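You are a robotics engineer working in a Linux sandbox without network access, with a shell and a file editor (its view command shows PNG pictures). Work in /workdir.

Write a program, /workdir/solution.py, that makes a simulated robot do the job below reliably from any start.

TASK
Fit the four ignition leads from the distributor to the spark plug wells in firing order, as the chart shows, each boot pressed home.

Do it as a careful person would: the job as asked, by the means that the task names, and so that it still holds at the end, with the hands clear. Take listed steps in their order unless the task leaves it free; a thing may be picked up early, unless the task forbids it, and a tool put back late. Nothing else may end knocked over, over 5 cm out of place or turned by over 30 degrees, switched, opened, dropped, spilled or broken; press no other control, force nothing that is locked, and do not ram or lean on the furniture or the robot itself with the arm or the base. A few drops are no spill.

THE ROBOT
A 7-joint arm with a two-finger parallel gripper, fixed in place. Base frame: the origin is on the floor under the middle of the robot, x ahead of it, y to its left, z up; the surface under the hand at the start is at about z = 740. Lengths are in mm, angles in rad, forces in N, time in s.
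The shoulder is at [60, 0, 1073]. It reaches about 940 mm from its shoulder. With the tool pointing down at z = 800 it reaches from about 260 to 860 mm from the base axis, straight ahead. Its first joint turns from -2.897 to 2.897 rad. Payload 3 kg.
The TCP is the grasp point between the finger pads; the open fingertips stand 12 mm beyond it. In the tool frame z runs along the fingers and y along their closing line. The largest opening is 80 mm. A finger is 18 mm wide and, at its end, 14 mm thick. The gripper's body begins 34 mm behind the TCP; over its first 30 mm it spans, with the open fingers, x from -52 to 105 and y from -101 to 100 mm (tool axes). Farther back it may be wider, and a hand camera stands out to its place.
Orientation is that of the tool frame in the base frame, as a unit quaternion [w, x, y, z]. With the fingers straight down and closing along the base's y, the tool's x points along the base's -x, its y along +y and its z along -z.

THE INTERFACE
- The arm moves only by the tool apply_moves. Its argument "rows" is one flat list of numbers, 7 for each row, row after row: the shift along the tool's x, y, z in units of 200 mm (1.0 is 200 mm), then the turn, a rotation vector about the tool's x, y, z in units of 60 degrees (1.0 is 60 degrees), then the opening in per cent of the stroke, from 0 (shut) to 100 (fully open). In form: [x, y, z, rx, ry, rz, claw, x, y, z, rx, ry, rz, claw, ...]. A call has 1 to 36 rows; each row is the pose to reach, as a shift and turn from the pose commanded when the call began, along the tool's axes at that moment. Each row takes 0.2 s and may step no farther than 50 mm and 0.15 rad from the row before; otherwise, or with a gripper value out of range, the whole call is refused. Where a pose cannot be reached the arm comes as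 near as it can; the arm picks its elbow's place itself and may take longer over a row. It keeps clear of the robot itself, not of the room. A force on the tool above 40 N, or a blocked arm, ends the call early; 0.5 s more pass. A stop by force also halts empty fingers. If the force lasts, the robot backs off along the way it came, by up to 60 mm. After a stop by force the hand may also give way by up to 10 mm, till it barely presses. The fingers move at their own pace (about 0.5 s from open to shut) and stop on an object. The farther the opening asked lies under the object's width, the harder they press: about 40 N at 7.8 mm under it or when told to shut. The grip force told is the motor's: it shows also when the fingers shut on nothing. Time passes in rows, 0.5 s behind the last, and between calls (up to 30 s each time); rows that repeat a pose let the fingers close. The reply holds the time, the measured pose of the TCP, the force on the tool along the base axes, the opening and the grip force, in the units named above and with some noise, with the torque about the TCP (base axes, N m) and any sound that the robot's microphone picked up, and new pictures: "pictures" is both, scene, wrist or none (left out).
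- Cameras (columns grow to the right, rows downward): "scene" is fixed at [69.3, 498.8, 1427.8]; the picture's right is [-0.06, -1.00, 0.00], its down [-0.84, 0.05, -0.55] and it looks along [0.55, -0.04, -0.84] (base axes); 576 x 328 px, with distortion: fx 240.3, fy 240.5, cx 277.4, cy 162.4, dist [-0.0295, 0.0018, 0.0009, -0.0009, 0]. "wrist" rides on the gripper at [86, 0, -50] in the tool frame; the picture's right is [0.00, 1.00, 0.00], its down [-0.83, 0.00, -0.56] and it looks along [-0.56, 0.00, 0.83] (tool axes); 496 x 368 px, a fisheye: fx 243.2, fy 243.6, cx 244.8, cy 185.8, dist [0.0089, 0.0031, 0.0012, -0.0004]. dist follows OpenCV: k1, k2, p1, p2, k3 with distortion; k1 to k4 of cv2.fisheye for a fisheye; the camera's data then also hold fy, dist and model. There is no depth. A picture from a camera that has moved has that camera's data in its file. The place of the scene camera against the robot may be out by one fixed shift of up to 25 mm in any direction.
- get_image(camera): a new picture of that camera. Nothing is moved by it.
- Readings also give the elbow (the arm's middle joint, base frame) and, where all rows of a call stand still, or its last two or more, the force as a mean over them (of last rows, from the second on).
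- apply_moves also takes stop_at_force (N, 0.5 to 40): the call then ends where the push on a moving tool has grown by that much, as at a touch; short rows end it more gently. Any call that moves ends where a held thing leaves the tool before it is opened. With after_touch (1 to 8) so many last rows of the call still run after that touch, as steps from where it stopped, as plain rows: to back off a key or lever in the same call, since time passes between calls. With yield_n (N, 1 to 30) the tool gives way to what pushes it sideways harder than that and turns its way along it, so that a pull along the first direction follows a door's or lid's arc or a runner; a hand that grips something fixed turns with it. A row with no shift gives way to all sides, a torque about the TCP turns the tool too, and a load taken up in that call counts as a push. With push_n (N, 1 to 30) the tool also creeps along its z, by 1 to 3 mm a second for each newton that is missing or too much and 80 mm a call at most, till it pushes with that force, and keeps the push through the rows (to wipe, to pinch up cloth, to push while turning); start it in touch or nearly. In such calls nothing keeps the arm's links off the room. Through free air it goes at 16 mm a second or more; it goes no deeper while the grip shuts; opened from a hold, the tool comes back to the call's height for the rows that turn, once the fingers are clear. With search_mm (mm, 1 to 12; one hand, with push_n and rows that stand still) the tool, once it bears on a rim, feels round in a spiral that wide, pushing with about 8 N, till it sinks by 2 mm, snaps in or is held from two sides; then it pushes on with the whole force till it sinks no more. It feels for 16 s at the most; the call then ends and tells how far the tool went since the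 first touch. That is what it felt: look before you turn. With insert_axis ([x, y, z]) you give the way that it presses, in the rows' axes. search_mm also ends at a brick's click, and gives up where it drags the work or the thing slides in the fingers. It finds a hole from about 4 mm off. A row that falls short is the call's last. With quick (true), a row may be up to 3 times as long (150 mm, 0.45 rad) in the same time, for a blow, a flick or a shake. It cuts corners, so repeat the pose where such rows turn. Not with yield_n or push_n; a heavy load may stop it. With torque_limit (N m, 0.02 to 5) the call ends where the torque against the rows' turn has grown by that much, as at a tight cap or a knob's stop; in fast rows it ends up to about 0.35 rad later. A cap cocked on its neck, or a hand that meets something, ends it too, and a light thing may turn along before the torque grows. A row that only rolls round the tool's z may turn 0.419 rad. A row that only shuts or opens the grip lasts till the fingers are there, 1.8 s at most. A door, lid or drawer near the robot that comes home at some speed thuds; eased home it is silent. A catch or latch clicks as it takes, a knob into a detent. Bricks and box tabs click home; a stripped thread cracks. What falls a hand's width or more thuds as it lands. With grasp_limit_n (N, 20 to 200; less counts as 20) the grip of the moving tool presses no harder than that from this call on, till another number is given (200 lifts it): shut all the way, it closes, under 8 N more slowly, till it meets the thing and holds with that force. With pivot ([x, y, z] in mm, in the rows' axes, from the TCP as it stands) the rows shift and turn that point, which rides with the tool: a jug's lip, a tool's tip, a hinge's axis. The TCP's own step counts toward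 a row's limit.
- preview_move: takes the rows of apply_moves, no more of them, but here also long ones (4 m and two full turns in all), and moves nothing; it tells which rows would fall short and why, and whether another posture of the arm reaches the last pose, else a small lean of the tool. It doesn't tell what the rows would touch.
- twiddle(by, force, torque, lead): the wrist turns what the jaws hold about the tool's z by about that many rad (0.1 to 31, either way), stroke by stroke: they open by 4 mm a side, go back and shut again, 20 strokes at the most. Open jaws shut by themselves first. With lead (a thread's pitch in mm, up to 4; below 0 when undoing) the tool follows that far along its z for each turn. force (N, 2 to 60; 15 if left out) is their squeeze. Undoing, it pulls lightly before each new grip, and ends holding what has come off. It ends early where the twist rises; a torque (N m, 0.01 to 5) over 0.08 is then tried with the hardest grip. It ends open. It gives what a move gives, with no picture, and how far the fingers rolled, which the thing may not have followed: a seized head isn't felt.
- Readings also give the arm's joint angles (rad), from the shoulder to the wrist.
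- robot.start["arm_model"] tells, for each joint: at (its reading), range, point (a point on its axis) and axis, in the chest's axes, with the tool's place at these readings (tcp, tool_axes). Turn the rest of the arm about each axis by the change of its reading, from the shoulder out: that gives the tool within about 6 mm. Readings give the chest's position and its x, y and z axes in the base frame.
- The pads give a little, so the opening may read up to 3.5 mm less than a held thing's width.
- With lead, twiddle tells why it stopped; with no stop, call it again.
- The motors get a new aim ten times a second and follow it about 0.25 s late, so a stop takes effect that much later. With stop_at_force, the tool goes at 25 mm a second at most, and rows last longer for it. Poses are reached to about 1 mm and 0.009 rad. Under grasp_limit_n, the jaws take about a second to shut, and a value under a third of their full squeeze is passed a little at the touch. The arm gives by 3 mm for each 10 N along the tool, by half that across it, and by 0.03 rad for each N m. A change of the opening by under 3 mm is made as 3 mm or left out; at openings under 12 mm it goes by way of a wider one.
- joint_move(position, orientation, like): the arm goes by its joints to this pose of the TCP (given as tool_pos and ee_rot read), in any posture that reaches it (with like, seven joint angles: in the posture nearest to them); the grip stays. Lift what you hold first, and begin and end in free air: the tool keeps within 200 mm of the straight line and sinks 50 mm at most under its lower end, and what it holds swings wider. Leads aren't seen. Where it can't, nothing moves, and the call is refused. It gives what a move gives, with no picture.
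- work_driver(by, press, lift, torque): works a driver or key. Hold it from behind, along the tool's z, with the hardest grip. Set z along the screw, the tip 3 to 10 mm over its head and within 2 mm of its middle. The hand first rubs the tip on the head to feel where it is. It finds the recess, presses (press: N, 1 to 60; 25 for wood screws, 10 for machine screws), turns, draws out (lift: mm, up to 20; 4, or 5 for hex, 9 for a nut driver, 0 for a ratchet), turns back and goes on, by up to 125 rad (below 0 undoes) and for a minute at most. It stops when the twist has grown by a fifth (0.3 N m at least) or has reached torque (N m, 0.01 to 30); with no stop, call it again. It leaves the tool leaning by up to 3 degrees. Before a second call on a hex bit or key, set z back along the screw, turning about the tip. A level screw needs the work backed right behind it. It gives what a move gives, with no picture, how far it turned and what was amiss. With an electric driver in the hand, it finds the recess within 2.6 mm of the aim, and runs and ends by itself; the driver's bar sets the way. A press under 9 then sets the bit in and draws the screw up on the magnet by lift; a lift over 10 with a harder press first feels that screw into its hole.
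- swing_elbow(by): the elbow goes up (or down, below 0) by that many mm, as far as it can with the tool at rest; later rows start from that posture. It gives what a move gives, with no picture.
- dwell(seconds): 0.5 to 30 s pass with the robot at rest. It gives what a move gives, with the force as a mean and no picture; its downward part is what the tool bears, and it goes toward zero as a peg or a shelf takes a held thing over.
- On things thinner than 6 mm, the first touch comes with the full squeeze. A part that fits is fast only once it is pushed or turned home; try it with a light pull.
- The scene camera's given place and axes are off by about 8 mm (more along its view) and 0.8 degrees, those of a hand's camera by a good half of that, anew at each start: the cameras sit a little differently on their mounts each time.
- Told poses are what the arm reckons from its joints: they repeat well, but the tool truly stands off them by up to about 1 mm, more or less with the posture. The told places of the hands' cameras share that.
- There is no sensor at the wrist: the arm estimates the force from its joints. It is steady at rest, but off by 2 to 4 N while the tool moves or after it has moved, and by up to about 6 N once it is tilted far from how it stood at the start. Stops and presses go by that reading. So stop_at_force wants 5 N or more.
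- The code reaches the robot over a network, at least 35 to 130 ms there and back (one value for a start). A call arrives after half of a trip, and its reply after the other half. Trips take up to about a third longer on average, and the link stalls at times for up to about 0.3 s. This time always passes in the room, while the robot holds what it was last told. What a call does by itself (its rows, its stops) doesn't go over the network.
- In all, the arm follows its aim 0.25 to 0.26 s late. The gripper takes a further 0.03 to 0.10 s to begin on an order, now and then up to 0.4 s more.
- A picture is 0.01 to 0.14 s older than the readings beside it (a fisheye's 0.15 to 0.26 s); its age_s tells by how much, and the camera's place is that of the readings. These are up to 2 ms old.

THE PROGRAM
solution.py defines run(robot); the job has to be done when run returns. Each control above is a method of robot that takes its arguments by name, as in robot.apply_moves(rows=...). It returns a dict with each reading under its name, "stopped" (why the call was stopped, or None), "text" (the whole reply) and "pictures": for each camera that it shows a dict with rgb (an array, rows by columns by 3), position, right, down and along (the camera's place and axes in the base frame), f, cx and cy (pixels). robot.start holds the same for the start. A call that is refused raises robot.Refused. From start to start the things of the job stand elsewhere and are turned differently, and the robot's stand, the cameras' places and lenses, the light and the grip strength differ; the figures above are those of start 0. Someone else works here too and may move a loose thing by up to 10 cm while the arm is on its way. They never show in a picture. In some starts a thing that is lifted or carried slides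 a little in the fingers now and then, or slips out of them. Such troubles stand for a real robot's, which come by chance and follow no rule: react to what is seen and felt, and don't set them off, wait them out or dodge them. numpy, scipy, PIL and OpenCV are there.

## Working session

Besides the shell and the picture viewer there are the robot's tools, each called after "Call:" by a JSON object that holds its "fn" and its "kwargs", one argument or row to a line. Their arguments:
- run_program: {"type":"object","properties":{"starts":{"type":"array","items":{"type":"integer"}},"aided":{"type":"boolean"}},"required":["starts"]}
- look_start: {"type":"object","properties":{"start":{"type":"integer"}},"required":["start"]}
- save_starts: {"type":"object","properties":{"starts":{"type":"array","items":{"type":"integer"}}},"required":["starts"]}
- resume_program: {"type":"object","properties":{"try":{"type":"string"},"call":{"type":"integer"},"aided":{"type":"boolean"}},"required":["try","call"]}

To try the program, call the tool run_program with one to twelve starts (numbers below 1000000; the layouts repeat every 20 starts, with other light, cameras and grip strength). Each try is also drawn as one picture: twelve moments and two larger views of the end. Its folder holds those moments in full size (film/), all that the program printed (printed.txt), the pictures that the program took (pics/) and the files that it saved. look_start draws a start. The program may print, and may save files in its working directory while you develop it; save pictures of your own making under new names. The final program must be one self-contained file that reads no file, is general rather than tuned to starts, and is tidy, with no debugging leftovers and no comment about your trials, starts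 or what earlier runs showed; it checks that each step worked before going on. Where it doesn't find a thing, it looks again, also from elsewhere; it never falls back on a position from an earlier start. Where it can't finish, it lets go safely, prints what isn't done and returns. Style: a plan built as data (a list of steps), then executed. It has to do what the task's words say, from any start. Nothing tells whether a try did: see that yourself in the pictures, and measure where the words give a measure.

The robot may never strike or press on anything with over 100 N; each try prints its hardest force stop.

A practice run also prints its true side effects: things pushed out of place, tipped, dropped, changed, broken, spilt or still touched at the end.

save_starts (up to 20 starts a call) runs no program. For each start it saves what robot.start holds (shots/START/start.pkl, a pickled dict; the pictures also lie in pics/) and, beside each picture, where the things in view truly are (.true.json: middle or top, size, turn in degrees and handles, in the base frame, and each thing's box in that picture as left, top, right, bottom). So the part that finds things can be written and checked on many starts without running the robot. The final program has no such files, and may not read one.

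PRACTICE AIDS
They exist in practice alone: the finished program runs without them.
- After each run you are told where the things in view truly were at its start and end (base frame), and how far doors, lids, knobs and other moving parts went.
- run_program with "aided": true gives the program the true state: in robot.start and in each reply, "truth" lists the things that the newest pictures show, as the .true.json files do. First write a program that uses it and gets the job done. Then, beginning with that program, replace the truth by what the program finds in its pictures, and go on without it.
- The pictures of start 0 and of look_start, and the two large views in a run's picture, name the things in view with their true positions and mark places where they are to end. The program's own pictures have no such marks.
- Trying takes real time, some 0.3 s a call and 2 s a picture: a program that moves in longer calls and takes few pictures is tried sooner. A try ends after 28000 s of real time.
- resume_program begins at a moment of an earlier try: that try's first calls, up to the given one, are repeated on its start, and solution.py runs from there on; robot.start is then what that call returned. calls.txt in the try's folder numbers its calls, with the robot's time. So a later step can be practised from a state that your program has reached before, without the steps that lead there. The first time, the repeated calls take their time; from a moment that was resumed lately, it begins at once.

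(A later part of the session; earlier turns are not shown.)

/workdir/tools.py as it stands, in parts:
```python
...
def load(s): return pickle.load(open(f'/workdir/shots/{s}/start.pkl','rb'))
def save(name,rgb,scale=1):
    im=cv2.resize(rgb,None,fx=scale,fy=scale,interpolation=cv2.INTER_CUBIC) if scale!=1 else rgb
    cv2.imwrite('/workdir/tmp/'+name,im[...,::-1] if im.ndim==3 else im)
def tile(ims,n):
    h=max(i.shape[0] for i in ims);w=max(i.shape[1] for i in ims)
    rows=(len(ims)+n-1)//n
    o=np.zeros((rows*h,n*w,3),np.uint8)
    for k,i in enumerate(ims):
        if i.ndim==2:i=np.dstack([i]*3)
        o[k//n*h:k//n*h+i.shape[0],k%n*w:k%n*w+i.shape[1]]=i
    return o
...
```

```bash
cd /workdir && ls -la . dev runs shots | head -100 && cat tools.py && cat dev/base.py && cat dev/kin0.py
```

```text
.:
total 44
drwxr-xr-x  8 agent agent 4096 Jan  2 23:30 .
drwxr-xr-x 22 root  root  4096 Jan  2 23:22 ..
drwxr-xr-x  2 agent agent 4096 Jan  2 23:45 dev
drwxr-xr-x  2 agent agent 4096 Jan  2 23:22 pics
drwxr-xr-x  7 agent agent 4096 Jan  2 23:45 runs
drwxr-xr-x 22 agent agent 4096 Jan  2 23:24 shots
-rw-r--r--  1 agent agent 4656 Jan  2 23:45 solution.py
drwxr-xr-x  3 agent agent 4096 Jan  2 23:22 start0
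drwxr-xr-x  2 agent agent 4096 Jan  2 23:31 tmp
-rw-r--r--  1 agent agent 1903 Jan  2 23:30 tools.py

dev:
total 44
drwxr-xr-x 2 agent agent 4096 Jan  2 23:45 .
drwxr-xr-x 8 agent agent 4096 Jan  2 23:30 ..
-rw-r--r-- 1 agent agent 4705 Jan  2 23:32 ba0.py
-rw-r--r-- 1 agent agent 2907 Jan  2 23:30 base.py
-rw-r--r-- 1 agent agent  883 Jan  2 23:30 e1.py
-rw-r--r-- 1 agent agent  878 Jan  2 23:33 e2.py
-rw-r--r-- 1 agent agent 1335 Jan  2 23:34 e3.py
-rw-r--r-- 1 agent agent 1870 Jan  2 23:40 e4.py
-rw-r--r-- 1 agent agent 1749 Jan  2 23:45 e5.py
-rw-r--r-- 1 agent agent 2335 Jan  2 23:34 kin0.py

runs:
total 28
drwxr-xr-x 7 agent agent 4096 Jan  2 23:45 .
drwxr-xr-x 8 agent agent 4096 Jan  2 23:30 ..
drwxr-xr-x 4 agent agent 4096 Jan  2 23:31 002_start0
drwxr-xr-x 4 agent agent 4096 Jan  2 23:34 003_start0
drwxr-xr-x 4 agent agent 4096 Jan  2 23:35 004_start0
drwxr-xr-x 4 agent agent 4096 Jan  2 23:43 005_start0
drwxr-xr-x 3 agent agent 4096 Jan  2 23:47 006_start0

shots:
total 88
drwxr-xr-x 22 agent agent 4096 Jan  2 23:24 .
drwxr-xr-x  8 agent agent 4096 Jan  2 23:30 ..
drwxr-xr-x  3 agent agent 4096 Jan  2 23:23 0
drwxr-xr-x  3 agent agent 4096 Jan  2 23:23 1
drwxr-xr-x  3 agent agent 4096 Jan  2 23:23 10
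drwxr-xr-x  3 agent agent 4096 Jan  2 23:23 11
drwxr-xr-x  3 agent agent 4096 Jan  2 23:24 12
drwxr-xr-x  3 agent agent 4096 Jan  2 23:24 13
drwxr-xr-x  3 agent agent 4096 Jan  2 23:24 14
drwxr-xr-x  3 agent agent 4096 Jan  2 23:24 15
drwxr-xr-x  3 agent agent 4096 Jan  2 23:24 16
drwxr-xr-x  3 agent agent 4096 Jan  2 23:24 17
drwxr-xr-x  3 agent agent 4096 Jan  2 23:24 18
drwxr-xr-x  3 agent agent 4096 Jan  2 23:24 19
drwxr-xr-x  3 agent agent 4096 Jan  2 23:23 2
drwxr-xr-x  3 agent agent 4096 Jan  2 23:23 3
drwxr-xr-x  3 agent agent 4096 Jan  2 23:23 4
drwxr-xr-x  3 agent agent 4096 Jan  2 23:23 5
drwxr-xr-x  3 agent agent 4096 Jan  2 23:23 6
drwxr-xr-x  3 agent agent 4096 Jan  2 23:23 7
drwxr-xr-x  3 agent agent 4096 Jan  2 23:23 8
drwxr-xr-x  3 agent agent 4096 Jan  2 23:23 9
import pickle,cv2,numpy as np,json
def load(s): return pickle.load(open(f'/workdir/shots/{s}/start.pkl','rb'))
def save(name,rgb,scale=1):
    im=cv2.resize(rgb,None,fx=scale,fy=scale,interpolation=cv2.INTER_CUBIC) if scale!=1 else rgb
    cv2.imwrite('/workdir/tmp/'+name,im[...,::-1] if im.ndim==3 else im)
def tile(ims,n):
    h=max(i.shape[0] for i in ims);w=max(i.shape[1] for i in ims)
    rows=(len(ims)+n-1)//n
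    o=np.zeros((rows*h,n*w,3),np.uint8)
    for k,i in enumerate(ims):
        if i.ndim==2:i=np.dstack([i]*3)
        o[k//n*h:k//n*h+i.shape[0],k%n*w:k%n*w+i.shape[1]]=i
    return o
def project(c,P):
    P=np.asarray(P,float)-c['position']; x=P@c['right'];y=P@c['down'];z=P@c['along']
    k=c['dist']
    if c['model']=='fisheye':
        r=np.hypot(x,y)+1e-9; th=np.arctan2(r,z); t2=th*th; s=th*(1+t2*(k[0]+t2*(k[1]+t2*(k[2]+t2*k[3]))))/r
        return np.stack([c['f']*x*s+c['cx'],c['fy']*y*s+c['cy']],-1)
    z=np.maximum(z,1e-3);x=x/z;y=y/z;r2=np.minimum(x*x+y*y,4);s=1+r2*(k[0]+r2*(k[1]+r2*k[4]))
    return np.stack([c['f']*(x*s+2*k[2]*x*y+k[3]*(r2+2*x*x))+c['cx'],c['fy']*(y*s+k[2]*(r2+2*y*y)+2*k[3]*x*y)+c['cy']],-1)
def ray(c,uv):
    uv=np.asarray(uv,float);K=np.array([[c['f'],0,c['cx']],[0,c['fy'],c['cy']],[0,0,1]])
    if c['model']=='fisheye':
        x=(uv[...,0]-c['cx'])/c['f'];y=(uv[...,1]-c['cy'])/c['fy'];td=np.hypot(x,y)+1e-9;th=td.copy();k=c['dist']
        for _ in range(8):
            t2=th*th;th=td/(1+t2*(k[0]+t2*(k[1]+t2*(k[2]+t2*k[3]))))
        v=np.stack([x/td*np.sin(th),y/td*np.sin(th),np.cos(th)],-1)
    else:
        n=cv2.undistortPoints(uv.reshape(-1,1,2),K,np.array(c['dist'])).reshape(uv.shape);v=np.concatenate([n,np.ones_like(n[...,:1])],-1);v/=np.linalg.norm(v,axis=-1,keepdims=True)
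    return v@np.array([c['right'],c['down'],c['along']])
def onplane(c,uv,z):
    r=ray(c,uv);return c['position']+r*((z-c['position'][2])/r[...,2:3])
import numpy as np, cv2, pickle, time
from scipy.spatial.transform import Rotation as Rot
UP=np.array([0,0,1.0])
def unit(v):
    v=np.asarray(v,float); return v/np.linalg.norm(v,axis=-1,keepdims=True)
def q2R(q): return Rot.from_quat([q[1],q[2],q[3],q[0]]).as_matrix()
def R2q(R):
    x,y,z,w=Rot.from_matrix(R).as_quat(); return [float(w),float(x),float(y),float(z)]
def lean(az,tilt):
    """tool pointing down, leaning so the fingers point along heading az by tilt; camera on the side opposite to the heading"""
    h=np.array([np.cos(az),np.sin(az),0]); z=np.sin(tilt)*h-np.cos(tilt)*UP; x=-np.cos(tilt)*h-np.sin(tilt)*UP
    return np.column_stack([x,np.cross(z,x),z])
CAM=np.array([86,0,-50.]); LOOK=unit([-0.562,0,0.827])
class Bot:
    def __init__(s,robot):
        s.r=robot; s.last=robot.start; s.p=np.array(s.last['tool_pos'],float); s.R=q2R(s.last['ee_rot']); s.claw=100 if s.last['finger_force']<5 else 0; s.log=[]
    def sync(s):
        s.p=np.array(s.last['tool_pos'],float); s.R=q2R(s.last['ee_rot'])
    def move(s,p=None,R=None,claw=None,step=40,turn=0.13,hold=0,**kw):
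        p=s.p if p is None else np.array(p,float); R=s.R if R is None else R
        if claw is not None: s.claw=claw
        dp=s.R.T@(p-s.p); rv=Rot.from_matrix(s.R.T@R).as_rotvec()
        n=int(max(1,np.ceil(np.linalg.norm(dp)/step),np.ceil(np.linalg.norm(rv)/turn)))
        n=min(n,36-hold)
        rows=[]
        for k in list(range(1,n+1))+[n]*hold: rows+=list(dp*k/n/200)+list(rv*k/n/(np.pi/3))+[s.claw]
        s.last=s.r.apply_moves(rows=[float(x) for x in rows],**kw)
        err=np.array(s.last['tool_pos'])-p; ae=Rot.from_matrix(q2R(s.last['ee_rot']).T@R).magnitude()
        print('move',np.round(p),'err',np.round(err,1),round(ae,3),s.last['stopped'],'F',s.last['contact_force'],'w',s.last['gripper_width'],s.last['finger_force'],'q',s.last['joint angles'],'t',s.last['t'])
        if s.last['stopped'] or kw.get('push_n') or np.linalg.norm(err)>5: print(s.last['text']); s.sync()
        else: s.p,s.R=p,R
        return s.last
    def jmove(s,p,R,like=None):
        kw={} if like is None else {'like':[float(x) for x in like]}
        s.last=s.r.joint_move(position=[float(x) for x in p],orientation=R2q(R),**kw)
        print('jmove',np.round(p),'err',np.round(np.array(s.last['tool_pos'])-p,1),s.last['stopped'],'q',s.last['joint angles'],'t',s.last['t'])
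        s.p,s.R=np.array(p,float),R
    def pic(s,tag,cam='wrist'):
        r=s.r.get_image(camera=cam)
        d=dict(r['pictures'][cam]); d['tag']=tag; d['cam']=cam; d['truth']=r.get('truth'); d['read']={k:v for k,v in s.last.items() if k not in('pictures','truth')}; d['reply']={k:v for k,v in r.items() if k not in('pictures','truth')}
        s.log.append(d); return d
    def view(s,target,az,tilt,dist):
        R=lean(az,tilt); return np.array(target)-R@(CAM+LOOK*dist),R
    def dump(s): pickle.dump(s.log,open('log.pkl','wb'))
import sys; sys.path.insert(0,'/workdir'); sys.path.insert(0,'/workdir/dev')
from tools import *; from base import *
class Arm:
    def __init__(s,st):
        m=st['arm_model']; s.at=np.array(m['at']); s.lo,s.hi=np.array(m['range']).T; c=np.array(st['chest position'])
        s.pt=np.array(m['point'])+c; s.ax=unit(m['axis']); s.tcp=np.array(m['tcp'])+c; s.R0=np.array(m['tool_axes']).T
    def fk(s,q):
        n=len(q);R=np.tile(np.eye(3),(n,1,1));t=np.zeros((n,3));P=[];A=[]
        for j in range(7):
            p=R@s.pt[j]+t;P.append(p);A.append(R@s.ax[j])
            R=R@Rot.from_rotvec((q[:,j]-s.at[j])[:,None]*s.ax[j]).as_matrix();t=p-R@s.pt[j]
        return R@s.tcp+t,R@s.R0,np.stack(P,1),np.stack(A,1)
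    def ik(s,p,R,q,it=60):
        q=q.copy();mid=(s.lo+s.hi)/2;half=(s.hi-s.lo)/2
        for _ in range(it):
            x,M,P,A=s.fk(q);e=np.concatenate([(p-x)/300,Rot.from_matrix(R@M.transpose(0,2,1)).as_rotvec()],1)
            J=np.concatenate([np.cross(A,x[:,None]-P)/300,A],2).transpose(0,2,1)
            g=-0.1*((q-mid)/half)**9
            dq=g+(J.transpose(0,2,1)@np.linalg.solve(J@J.transpose(0,2,1)+1e-3*np.eye(6),e[...,None]-J@g[...,None]))[...,0]
            dq/=np.maximum(1,np.abs(dq).max(1,keepdims=True)/0.3);q=np.clip(q+dq,s.lo,s.hi)
        return q,np.linalg.norm(e,axis=1)
if __name__=='__main__':
    a=Arm(load(0))
    L=pickle.load(open('runs/002_start0/log.pkl','rb'))+pickle.load(open('runs/003_start0/log.pkl','rb'))
    x,M,_,_=a.fk(np.array([d['read']['joint angles'] for d in L]))
    print(np.abs(x-[d['read']['tool_pos'] for d in L]).max(),max(np.abs(m-q2R(d['read']['ee_rot'])).max() for m,d in zip(M,L)))
    azs=np.arange(-180,181,15)
    for z,tilt in[(755,-50),(755,-40),(755,-60),(828,30),(828,40),(828,50),(880,40),(752,0)]:
        print('z',z,'tilt',tilt,'   az -180..180 step 15')
        for r in range(350,851,50):
            R=np.array([lean(np.radians(z_),np.radians(tilt)) for z_ in azs]);best=np.full(len(azs),-1.)
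            for q3 in(-.8,0,.8):
                q0=np.array([[-q3,0.3,q3,2.2,0,0.8,np.clip(-np.radians(z_),-3.5,2)] for z_ in azs])
                q,e=a.ik(np.array([60+r,0,z]),R,q0,100);m=np.minimum(q-a.lo,a.hi-q).min(1);best=np.maximum(best,np.where(e<.003,m,-1))
            print(r,' '.join('.' if b<0 else str(min(9,int(b*10))) for b in best))
```

```bash
cd /workdir && for f in dev/e*.py dev/ba0.py; do echo "=== $f"; cat $f; done; cat shots/0/*.true.json | head -80; ls shots/0 shots/0/pics
```

```text
=== dev/e1.py
def run(robot):
    b=Bot(robot); D=np.radians
    print(dir(robot))
    C=np.array([355,366,812.]); T=np.array([433,448,840.])
    try:
        for tag,tg,az,tilt,dist in [('eng0',(C+T)/2,45,-34,300),('eng1',C,45,-34,200),('eng2',C,45,0,220),('eng3',C,0,-20,220),('eng4',C,90,-20,220),('dist0',T,45,-15,150),('dist1',T,45,15,170),('dist2',T,90,15,170),('well',[326,395,812],45,-34,120),('side',C,45,30,200)]:
            p,R=b.view(tg,D(az),D(tilt),dist)
            if tag in('dist2','side','well'): b.move(b.p+[0,0,60])
            b.move(p,R); b.pic(tag)
        b.move(b.p+[0,0,80])
        for tag,tg,az,tilt,dist in [('boot0',[540,30,748],9,-34,250),('boot1',[483,25,748],9,-34,130),('boot2',[483,25,748],9,-45,140)]:
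            p,R=b.view(tg,D(az),D(tilt),dist); b.move(p,R); b.pic(tag)
        b.pic('scene','scene')
        print(b.log[-1]['reply'])
    finally: b.dump()
=== dev/e2.py
def run(robot):
    b=Bot(robot); D=np.radians
    s=robot.start['pictures']['scene']
    try:
        # side view of the hand: tool y along the scene camera's view
        c=s['position']+s['along']*300
        y=-s['along']; z=unit(np.cross(y,UP)); z=z if z[1]>0 else -z
        R=np.column_stack([np.cross(y,z),y,z])
        b.move([350,400,1080])
        b.jmove(c+z*50,R); b.pic('side','scene'); b.pic('sidew')
        b.move(c+z*0-s['along']*150,claw=30); b.pic('side2','scene')
        b.move(c)
        # front view
        x=-s['along']; R=np.column_stack([x,np.cross(z,x),z])
        b.move(c+z*50,R); b.pic('front','scene'); b.pic('frontw')
        x=s['along']; R=np.column_stack([x,np.cross(z,x),z])
        b.jmove(c+z*50,R); b.pic('back','scene'); b.pic('backw')
        b.move(c+z*10-s['along']*190); b.pic('back2','scene'); b.pic('backw')
    finally: b.dump()
=== dev/e3.py
def run(robot):
    b=Bot(robot); D=np.radians
    def tr():
        for t in b.last.get('truth') or []:
            if 'boot' in t['name'] and t['centre'][0]>250: print('   ',t)
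    try:
        az=D(9); d=-np.array([np.cos(az),np.sin(az),0]); o=np.array([490,3,748.])+9.5*d
        R=lean(az,D(-50)); g=o-17*d; g[2]=755.5
        b.move(g+[0,0,120],R,claw=42); b.move(g+[0,0,12]); b.pic('pre')
        b.move(g-[0,0,6],stop_at_force=6,step=3); b.pic('touch')
        g[2]=b.p[2]+1.5
        b.move(g,R); b.move(claw=0,hold=2); b.pic('grip')
        ot=R.T@(o-g); dt=R.T@d
        b.move(g+[0,0,100]); b.pic('lift'); b.pic('lift','scene')
        T=np.array([461.4,446.7,836.3]); R2=lean(D(60),D(40))
        b.move([520,100,1000],lean(az,D(0)),step=25,turn=0.1); b.pic('c','scene')
        b.move([540,300,980],R2,step=25,turn=0.1); b.pic('c','scene')
        b.move(T+[0,0,60]-R2@ot,R2,step=25); b.pic('c','scene')
        b.move(T+[0,0,21]-R2@ot,R2,step=15); b.pic('over')
        b.move(T+[0,0,-6]-R2@ot,R2,step=3,stop_at_force=8); b.pic('in')
        b.move(T+[0,0,-8]-R2@ot,R2,step=1,stop_at_force=25); b.pic('in2')
        b.move(claw=30,hold=2); b.move(b.p-R2[:,2]*80); b.pic('out'); b.pic('c','scene')
        b.move([400,100,1100],lean(D(30),0),pictures='both'); tr(); b.pic('end'); b.pic('c','scene')
    finally: b.dump()
=== dev/e4.py
def run(robot):
    b=Bot(robot); D=np.radians
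    C=np.array([349.8,363.5,0]); U=unit([1,-1,0]); V=unit([1,1,0])
    def W(u,v,z): return C+u*U+v*V+z*UP
    def tr(tag):
        r=robot.get_image(camera='scene'); b.log.append(dict(r['pictures']['scene'],cam='scene',tag=tag))
        print('TR',tag,'tcp',np.round([(b.p-C)@U,(b.p-C)@V,b.p[2]]),[(t['name'][:4],int((t['centre']-C)@U),int((t['centre']-C)@V),t['centre'][2],t.get('tilt',t.get('top_z'))) for t in r['truth'][k*3:k*3+3]])
    try:
        for k,c,az,wu,hd,via in[(1,[55,512,749.5],30,-123,45+45,(-230,-60)),(3,[476,47,749.5],9,41,45-45,(41,-120)),(0,[80,620,749.5],24,-41,45+45,(-41,-120))]:
            az=D(az); d=-np.array([np.cos(az),np.sin(az),0]); o=np.array(c)+3*d
            R=lean(az,D(-50)); g=o-18*d; g[2]=756.5
            b.move([*g[:2],1020],lean(az,D(-20)),claw=42)
            b.move(g+[0,0,100],R); b.move(g+[0,0,12]); b.move(g,step=6); b.move(claw=0,hold=2)
            ot=R.T@(o-g)
            b.move(g+[0,0,100]); tr('lift')
            R2=lean(D(hd),D(40)); T=W(wu,0,809.5)
            b.move(W(*via,980),lean(D(hd),D(0)),step=25,turn=0.1); tr('mid')
            print(robot.preview_move(rows=[0,0,0,0,-0.6,0,0, 0,0,0,0,-1.6,0,0, 0,0,4,0,-1.6,0,0]))
            b.move(W(*via,980),R2,step=25,turn=0.1,hold=4); tr('hang')
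            b.move(W(*via,875),R2,step=20); tr('low'); b.pic('low')
            b.move(T+[0,0,42]-R2@ot,R2,step=15); tr('over')
            b.move(T+[0,0,34]-R2@ot,R2,step=15,hold=2); b.pic('over')
            b.move(T+[0,0,4]-R2@ot,R2,step=2,stop_at_force=25)
            b.move(T+[0,0,-7]-R2@ot,R2,step=1,stop_at_force=25); b.pic('in'); tr('in')
            b.move(claw=36,hold=2); b.move(b.p-R2[:,2]*100,step=20); tr('out')
            b.move(b.p+[0,0,120]); b.move(*b.view(W(wu,-50,780),D(45),D(-20),330),hold=2); b.pic('end'); tr('end')
    finally: b.dump()
=== dev/e5.py
def run(robot):
    b=Bot(robot); D=np.radians
    az=D(30); d=-np.array([np.cos(az),np.sin(az),0]); o=np.array([55,512,749.5])+3*d
    R=lean(az,D(-50)); g=o-18*d; g[2]=756.9; ot=R.T@(o-g); dt=R.T@d; tip=ot+28*dt
    T=np.array([263,450.8,809.5])
    def show(tag):
        r=b.last; p=np.array(r['tool_pos'])+q2R(r['ee_rot'])@tip
        print('TR',tag,'tip',np.round(p-T,1),r['contact_force'],r['gripper_width'],r['t'],{k:v for k,v in r.items() if k not in('text','pictures','truth','t','tool_pos','ee_rot','contact_force','moment','gripper_width','finger_force','joint angles','elbow','chest position','chest axes',"joints allow a turn about the tool's z of")},r['text'].split('\n')[12:])
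    for off,tl in[((0,0),40),((1.5,0),40),((0,-2.5),40),((3.5,0),40),((0,0),46),((0,0),32)]:
        R2=lean(D(90),D(tl)); P=T+[*off,0]
        b.move(P+[0,0,6]-R2@tip,R2,step=10,hold=1); b.sync(); b.move(P+[0,0,4]-R2@tip,R2,hold=1); show(f'hover {off} {tl}')
        b.move(P+[0,0,-12]-R2@tip,R2,step=2,stop_at_force=12); show('in')
        b.move(b.p+[0,0,18],step=5); b.sync()
    R2=lean(D(90),D(40)); P=T+[3,-2,0]
    b.move(P+[0,0,3]-R2@tip,R2,hold=1); show('hover')
    b.last=robot.apply_moves(rows=[0,0,0,0,0,0,0]*5,push_n=28,search_mm=6,insert_axis=[float(x) for x in R2.T@-UP]); show('search')
    b.last=robot.apply_moves(rows=[0,0,0,0,0,0,0]*10,push_n=28,insert_axis=[float(x) for x in R2.T@-UP]); show('push')
    b.sync()
    b.move(b.p+[0,0,1],hold=3); show('up');b.move(b.p+[0,0,1],hold=3); show('up')
    R3=Rot.from_rotvec([0,0,-0.3]).as_matrix()@b.R
    b.move(b.p+b.R@ot-R3@ot,R3,turn=0.03,torque_limit=0.5); show('twist'); print('TR',b.last['moment'])
    b.move(claw=36,hold=2); show('open')
    b.move(b.p-b.R[:,2]*30); show('out')
=== dev/ba0.py
import sys; sys.path.insert(0,'/workdir'); sys.path.insert(0,'/workdir/dev')
from tools import *; from base import *
from scipy.optimize import least_squares
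L=pickle.load(open('runs/002_start0/log.pkl','rb'))
V={d['tag']:d for d in L}
off={'eng0':(0,0),'eng1':(992,0),'eng2':(0,736),'eng3':(992,736),'dist0':(0,0),'dist1':(992,0),'dist2':(0,736),'well':(992,736),'side':(0,0),'boot0':(992,0),'boot1':(0,736),'boot2':(992,736)}
O={'w1':{'eng0':(671,290),'eng1':(1753,369),'eng2':(746,1104),'eng3':(1672,921),'dist0':(803,77),'dist1':(1867,71),'dist2':(843,1072),'well':(1777,1103),'side':(768,371)},
'w2':{'eng0':(556,287),'eng1':(1589,369),'eng2':(590,1105),'eng3':(1550,1042),'dist0':(611,42),'dist1':(1639,16),'dist2':(797,959),'well':(1502,1104),'side':(602,371)},
'w3':{'eng0':(434,287),'eng1':(1399,369),'eng2':(413,1105),'eng3':(1426,1163),'dist0':(381,43),'dist1':(1340,16),'dist2':(690,777),'well':(1217,1104),'side':(406,371)},
'w4':{'eng0':(318,290),'eng1':(1229,370),'eng2':(254,1106),'eng3':(1325,1262),'dist0':(188,78),'dist1':(1108,72),'well':(1043,1105),'side':(235,372),'boot0':(1938,268)},
't1':{'eng0':(464,440),'eng1':(1445,612),'eng2':(464,1281),'eng3':(1602,1285),'dist0':(432,319),'dist1':(1429,334),'dist2':(496,1051)},
't3':{'eng0':(529,440),'eng1':(1545,611),'eng2':(538,1280),'eng3':(1666,1230),'dist0':(561,319),'dist1':(1549,333),'dist2':(574,1110)},
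't2':{'eng0':(464,504),'eng1':(1448,690),'eng2':(467,1318),'eng3':(1647,1326),'dist0':(438,435),'dist1':(1439,406),'dist2':(418,1111)},
't4':{'eng0':(528,504),'eng1':(1542,689),'eng2':(534,1318),'dist0':(555,435),'dist1':(1539,405),'dist2':(496,1155)},
'bL':{'eng0':(707,338),'eng1':(1796,436),'eng2':(769,1156),'eng3':(1751,940),'dist0':(853,164),'dist1':(1889,173),'well':(1840,1210)},
'bM':{'eng0':(495,336),'eng1':(1494,448),'eng2':(502,1164),'eng3':(1536,1154),'dist0':(496,122),'dist1':(1490,118),'well':(1348,1227)},
'pFL':{'eng0':(700,495),'eng2':(712,1229),'eng3':(1830,1070),'dist0':(791,399),'dist1':(1770,314),'dist2':(620,1159)},
'pNL':{'eng1':(1769,269),'eng2':(799,960),'eng3':(1621,804),'side':(873,203)},
'pNR':{'eng1':(1208,269),'eng2':(195,961),'eng3':(1241,1199),'side':(124,203),'boot0':(1789,243),'boot1':(960,1050)},
'pin':{'boot0':(1451,236),'boot1':(422,1043),'boot2':(1417,1050),'eng0':(158,145),'eng3':(1071,1220)},
'chR':{'eng0':(356,584),'dist0':(303,512),'dist1':(1315,388),'dist2':(196,990),'side':(368,420),'eng2':(364,1288)},
'chL':{'eng0':(804,547),'dist0':(893,472),'dist1':(1857,374),'dist2':(632,1226),'side':(789,408),'eng2':(804,1258)},
}
names=list(O)
def cal(c,x):
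    A=np.array([c['right'],c['down'],c['along']]).T; c=dict(c); c['position']=c['position']+A@x[:3]; A=A@Rot.from_rotvec(x[3:6]).as_matrix(); c['right'],c['down'],c['along']=A.T; c['f']*=1+x[6]; c['fy']*=1+x[6]; return c
def px(v,p): return (np.array(p)-off[v]+.5)/2-.5
def tri(o,x=np.zeros(7)):
    A=np.zeros((3,3));b=np.zeros(3)
    for v,p in o.items():
        c=cal(V[v],x);r=ray(c,px(v,p));M=np.eye(3)-np.outer(r,r);A+=M;b+=M@c['position']
    return np.linalg.solve(A,b)
def res(x):
    C={v:cal(V[v],x) for v in off};P=x[7:].reshape(-1,3)
    return np.concatenate([project(C[v],P[i])-px(v,p) for i,n in enumerate(names) for v,p in O[n].items()]+[[x[6]*10]])
r=least_squares(res,np.concatenate([np.zeros(7)]+[tri(O[n]) for n in names]),loss='soft_l1')
X=r.x[:7];P=dict(zip(names,r.x[7:].reshape(-1,3)))
c=np.mean([P['w%d'%i] for i in range(1,5)],0);u=unit((P['w4']-P['w1'])*[1,1,0]);v=np.cross(UP,u)
if __name__=='__main__':
    print(X,np.std(r.fun),np.sqrt(np.diag(np.linalg.inv(r.jac.T@r.jac)))[:7]*np.std(r.fun))
    for n,p in P.items(): print(n,p.round(1),np.round([(p-c)@u,(p-c)@v,p[2]],1))
    for d in L[:-1]:
        R=q2R(d['read']['ee_rot']);print((R.T@(d['position']-d['read']['tool_pos'])).round(2),(R.T@d['along']).round(4),(R.T@d['right']).round(4))
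    print([t for t in L[0]['truth'] if 'chart' in t['name']])
    for n,o in {'chTR':{'side':(395,680)}}.items(): pass
    def rect(tag,z,ur,vr,s,cc=c,uu=u,vv=v):
        U,W=np.meshgrid(np.arange(*ur,1/s),np.arange(vr[1],vr[0],-1/s));G=cc*[1,1,0]+U[...,None]*uu+W[...,None]*vv+UP*z
        m=project(cal(V[tag],X),G).astype(np.float32);im=cv2.remap(V[tag]['rgb'],m[...,0],m[...,1],cv2.INTER_CUBIC)
        im=np.clip(im*1.5,0,255).astype(np.uint8)
        im[::10*s,::3]=255;im[::3,::10*s]=255
        return im
    save('a.png',tile([rect('eng1',c[2],(-180,180),(-70,70),4),rect('eng0',745,(-180,180),(-80,200),4)],1))
    b=np.array([483,25,748.]);a=np.radians(9);uu=np.array([np.cos(a),np.sin(a),0]);vv=np.cross(UP,uu)
    save('b.png',tile([rect('boot1',749,(-50,50),(-40,40),10,b,uu,vv),rect('dist0',P['t1'][2],(-50,50),(70,170),10)],2))
shots/0:
pics
start.pkl

shots/0/pics:
000_scene.json
000_scene.png
000_scene.true.json
000_wrist.json
000_wrist.png
000_wrist.true.jsoncat: 'shots/0/*.true.json': No such file or directory
```

View /workdir/runs/005_start0/film.png

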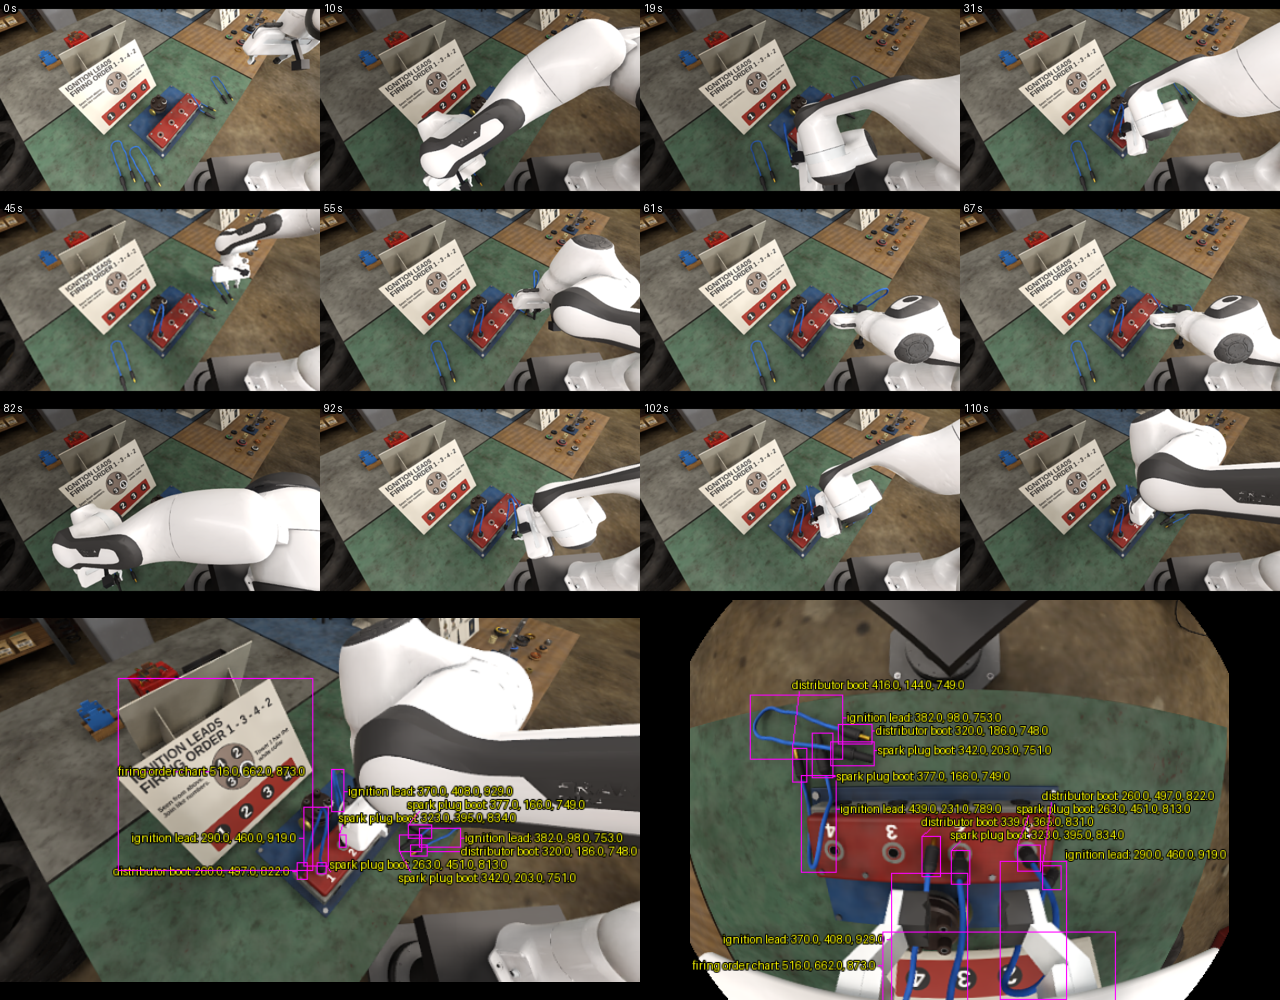

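```bash
cd /workdir && cat shots/0/pics/000_scene.true.json | python -c "import json,sys; [print(t) for t in json.load(sys.stdin)]" 2>&1 | head -30; python -c "
from tools import *
L=pickle.load(open('runs/005_start0/log.pkl','rb'))
W=[d for d in L if d['cam']=='wrist']
print([d['tag'] for d in W])
save('a.png',tile([d['rgb'] for d in W],4))
L=pickle.load(open('runs/002_start0/log.pkl','rb'))
W=[d for d in L if d['cam']=='wrist']
print([d['tag'] for d in W])
save('b.png',tile([d['rgb'] for d in W],4))
"; cat runs/006_start0/printed.txt | grep TR | cut -c1-400
```

```text
time_s
things
['low', 'over', 'in', 'end', 'low', 'over', 'in', 'end', 'low', 'over', 'in', 'end']
['eng0', 'eng1', 'eng2', 'eng3', 'eng4', 'dist0', 'dist1', 'dist2', 'well', 'side', 'boot0', 'boot1', 'boot2']
TR hover (0, 0) 40 tip [0.9 0.7 3.6] [0.8, 0.9, -0.1] 17.9 23.8 {'stopped': None} []
TR in tip [  0.3   1.1 -10.2] [-0.9, 0.2, 4.4] 17.9 26.0 {'stopped': None} []
TR hover (1.5, 0) 40 tip [ 1.4 -0.2  3.4] [0.3, 0.6, -0.8] 17.9 29.5 {'stopped': None} []
TR in tip [ 0.6  0.3 -1.9] [-1.2, -0.3, 1.6] 17.9 31.4 {'stopped': "stopped in row 6: the force on the tool changed by as much as was asked; the commanded pose now lies on the row's line, as far along as the tool got", 'stopped in row 6': "the force on the tool changed by as much as was asked; the commanded pose now lies on the row's line, as far along as the tool got"} ["stopped in row 6: the for
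TR hover (0, -2.5) 40 tip [ 0.1 -2.7  4.2] [-0.5, 1.0, 0.6] 17.9 34.8 {'stopped': None} []
TR in tip [ 0.  -3.   0.3] [-1.2, 0.2, 0.9] 17.9 36.6 {'stopped': "stopped in row 6: the force on the tool changed by as much as was asked; the commanded pose now lies on the row's line, as far along as the tool got", 'stopped in row 6': "the force on the tool changed by as much as was asked; the commanded pose now lies on the row's line, as far along as the tool got"} ["stopped in row 6: the forc
TR hover (3.5, 0) 40 tip [3.6 0.2 3.9] [-0.2, 0.3, 0.1] 17.9 40.3 {'stopped': None} []
TR in tip [ 3.7 -0.1  0.4] [-0.9, -0.1, 0.9] 17.9 42.1 {'stopped': "stopped in row 6: the force on the tool changed by as much as was asked; the commanded pose now lies on the row's line, as far along as the tool got", 'stopped in row 6': "the force on the tool changed by as much as was asked; the commanded pose now lies on the row's line, as far along as the tool got"} ["stopped in row 6: the for
TR hover (0, 0) 46 tip [0.1 0.5 4. ] [0.8, 0.5, 0.2] 17.9 46.0 {'stopped': None} []
TR in tip [ 0.   1.5 -6.8] [-0.3, 2.2, 1.3] 17.9 48.5 {'stopped': "stopped in row 8: the force on the tool changed by as much as was asked; the commanded pose now lies on the row's line, as far along as the tool got", 'stopped in row 8': "the force on the tool changed by as much as was asked; the commanded pose now lies on the row's line, as far along as the tool got"} ["stopped in row 8: the forc
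TR hover (0, 0) 32 tip [ 0.2 -0.2  3.6] [-0.3, -0.3, -1.3] 17.9 52.2 {'stopped': None} []
TR in tip [ 0.2  0.4 -5.1] [-0.6, 1.2, 1.5] 17.9 54.1 {'stopped': "stopped in row 7: the force on the tool changed by as much as was asked; the commanded pose now lies on the row's line, as far along as the tool got", 'stopped in row 7': "the force on the tool changed by as much as was asked; the commanded pose now lies on the row's line, as far along as the tool got"} ["stopped in row 7: the forc
TR hover tip [ 3.  -1.   2.9] [-0.1, 0.0, -0.6] 17.9 56.8 {'stopped': None} []
TR search tip [-0.3  7.9 -6.4] [-0.6, -0.7, 0.4] 17.6 74.2 {'stopped': 'stopped in row 5: it sank and bears again, or is held from two sides; the commanded pose is now the measured one', 'mean force': [0.15, 0.29, 8.12], 'the tool went since the first touch': [-3.8, 8.1, -7.1], 'stopped in row 5': 'it sank and bears again, or is held from two sides; the commanded pose is now the measured one'} ['c
TR push tip [-0.2  7.7 -7.6] [-1.9, -6.8, 24.9] 17.6 76.8 {'stopped': None, 'mean force': [-2.42, -6.38, 24.12]} ['chest axes: [[1.0, 0.0, 0.0003], [0.0, 1.0, 0.0006], [-0.0003, -0.0006, 1.0]]']
TR up tip [-0.3  7.5 -7.9] [-2.1, -8.5, 22.8] 17.6 78.3 {'stopped': None, 'mean force': [-2.06, -7.3, 24.07]} ['chest axes: [[1.0, 0.0, 0.0003], [0.0, 1.0, 0.0006], [-0.0003, -0.0006, 1.0]]']
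TR up tip [-0.2  7.3 -8. ] [-2.0, -8.5, 20.3] 17.6 79.7 {'stopped': None, 'mean force': [-2.05, -8.46, 20.35]} ['chest axes: [[1.0, 0.0, 0.0002], [0.0, 1.0, 0.0006], [-0.0002, -0.0006, 1.0]]']
TR twist tip [ 1.8  6.1 -9. ] [-0.1, -9.8, 16.9] 17.6 82.6 {'stopped': None} []
TR [0.37, -0.2, 0.05]
TR open tip [ 1.9  6.9 -8.8] [-0.7, 0.2, -0.4] 28.5 84.5 {'stopped': None, 'mean force': [-0.65, -0.14, -0.31]} ['chest axes: [[1.0, 0.0, 0.0], [0.0, 1.0, 0.0], [0.0, 0.0, 1.0]]']
TR out tip [ -5.7 -10.8   6.5] [1.3, -0.5, -0.1] 28.5 85.3 {'stopped': None} []
```

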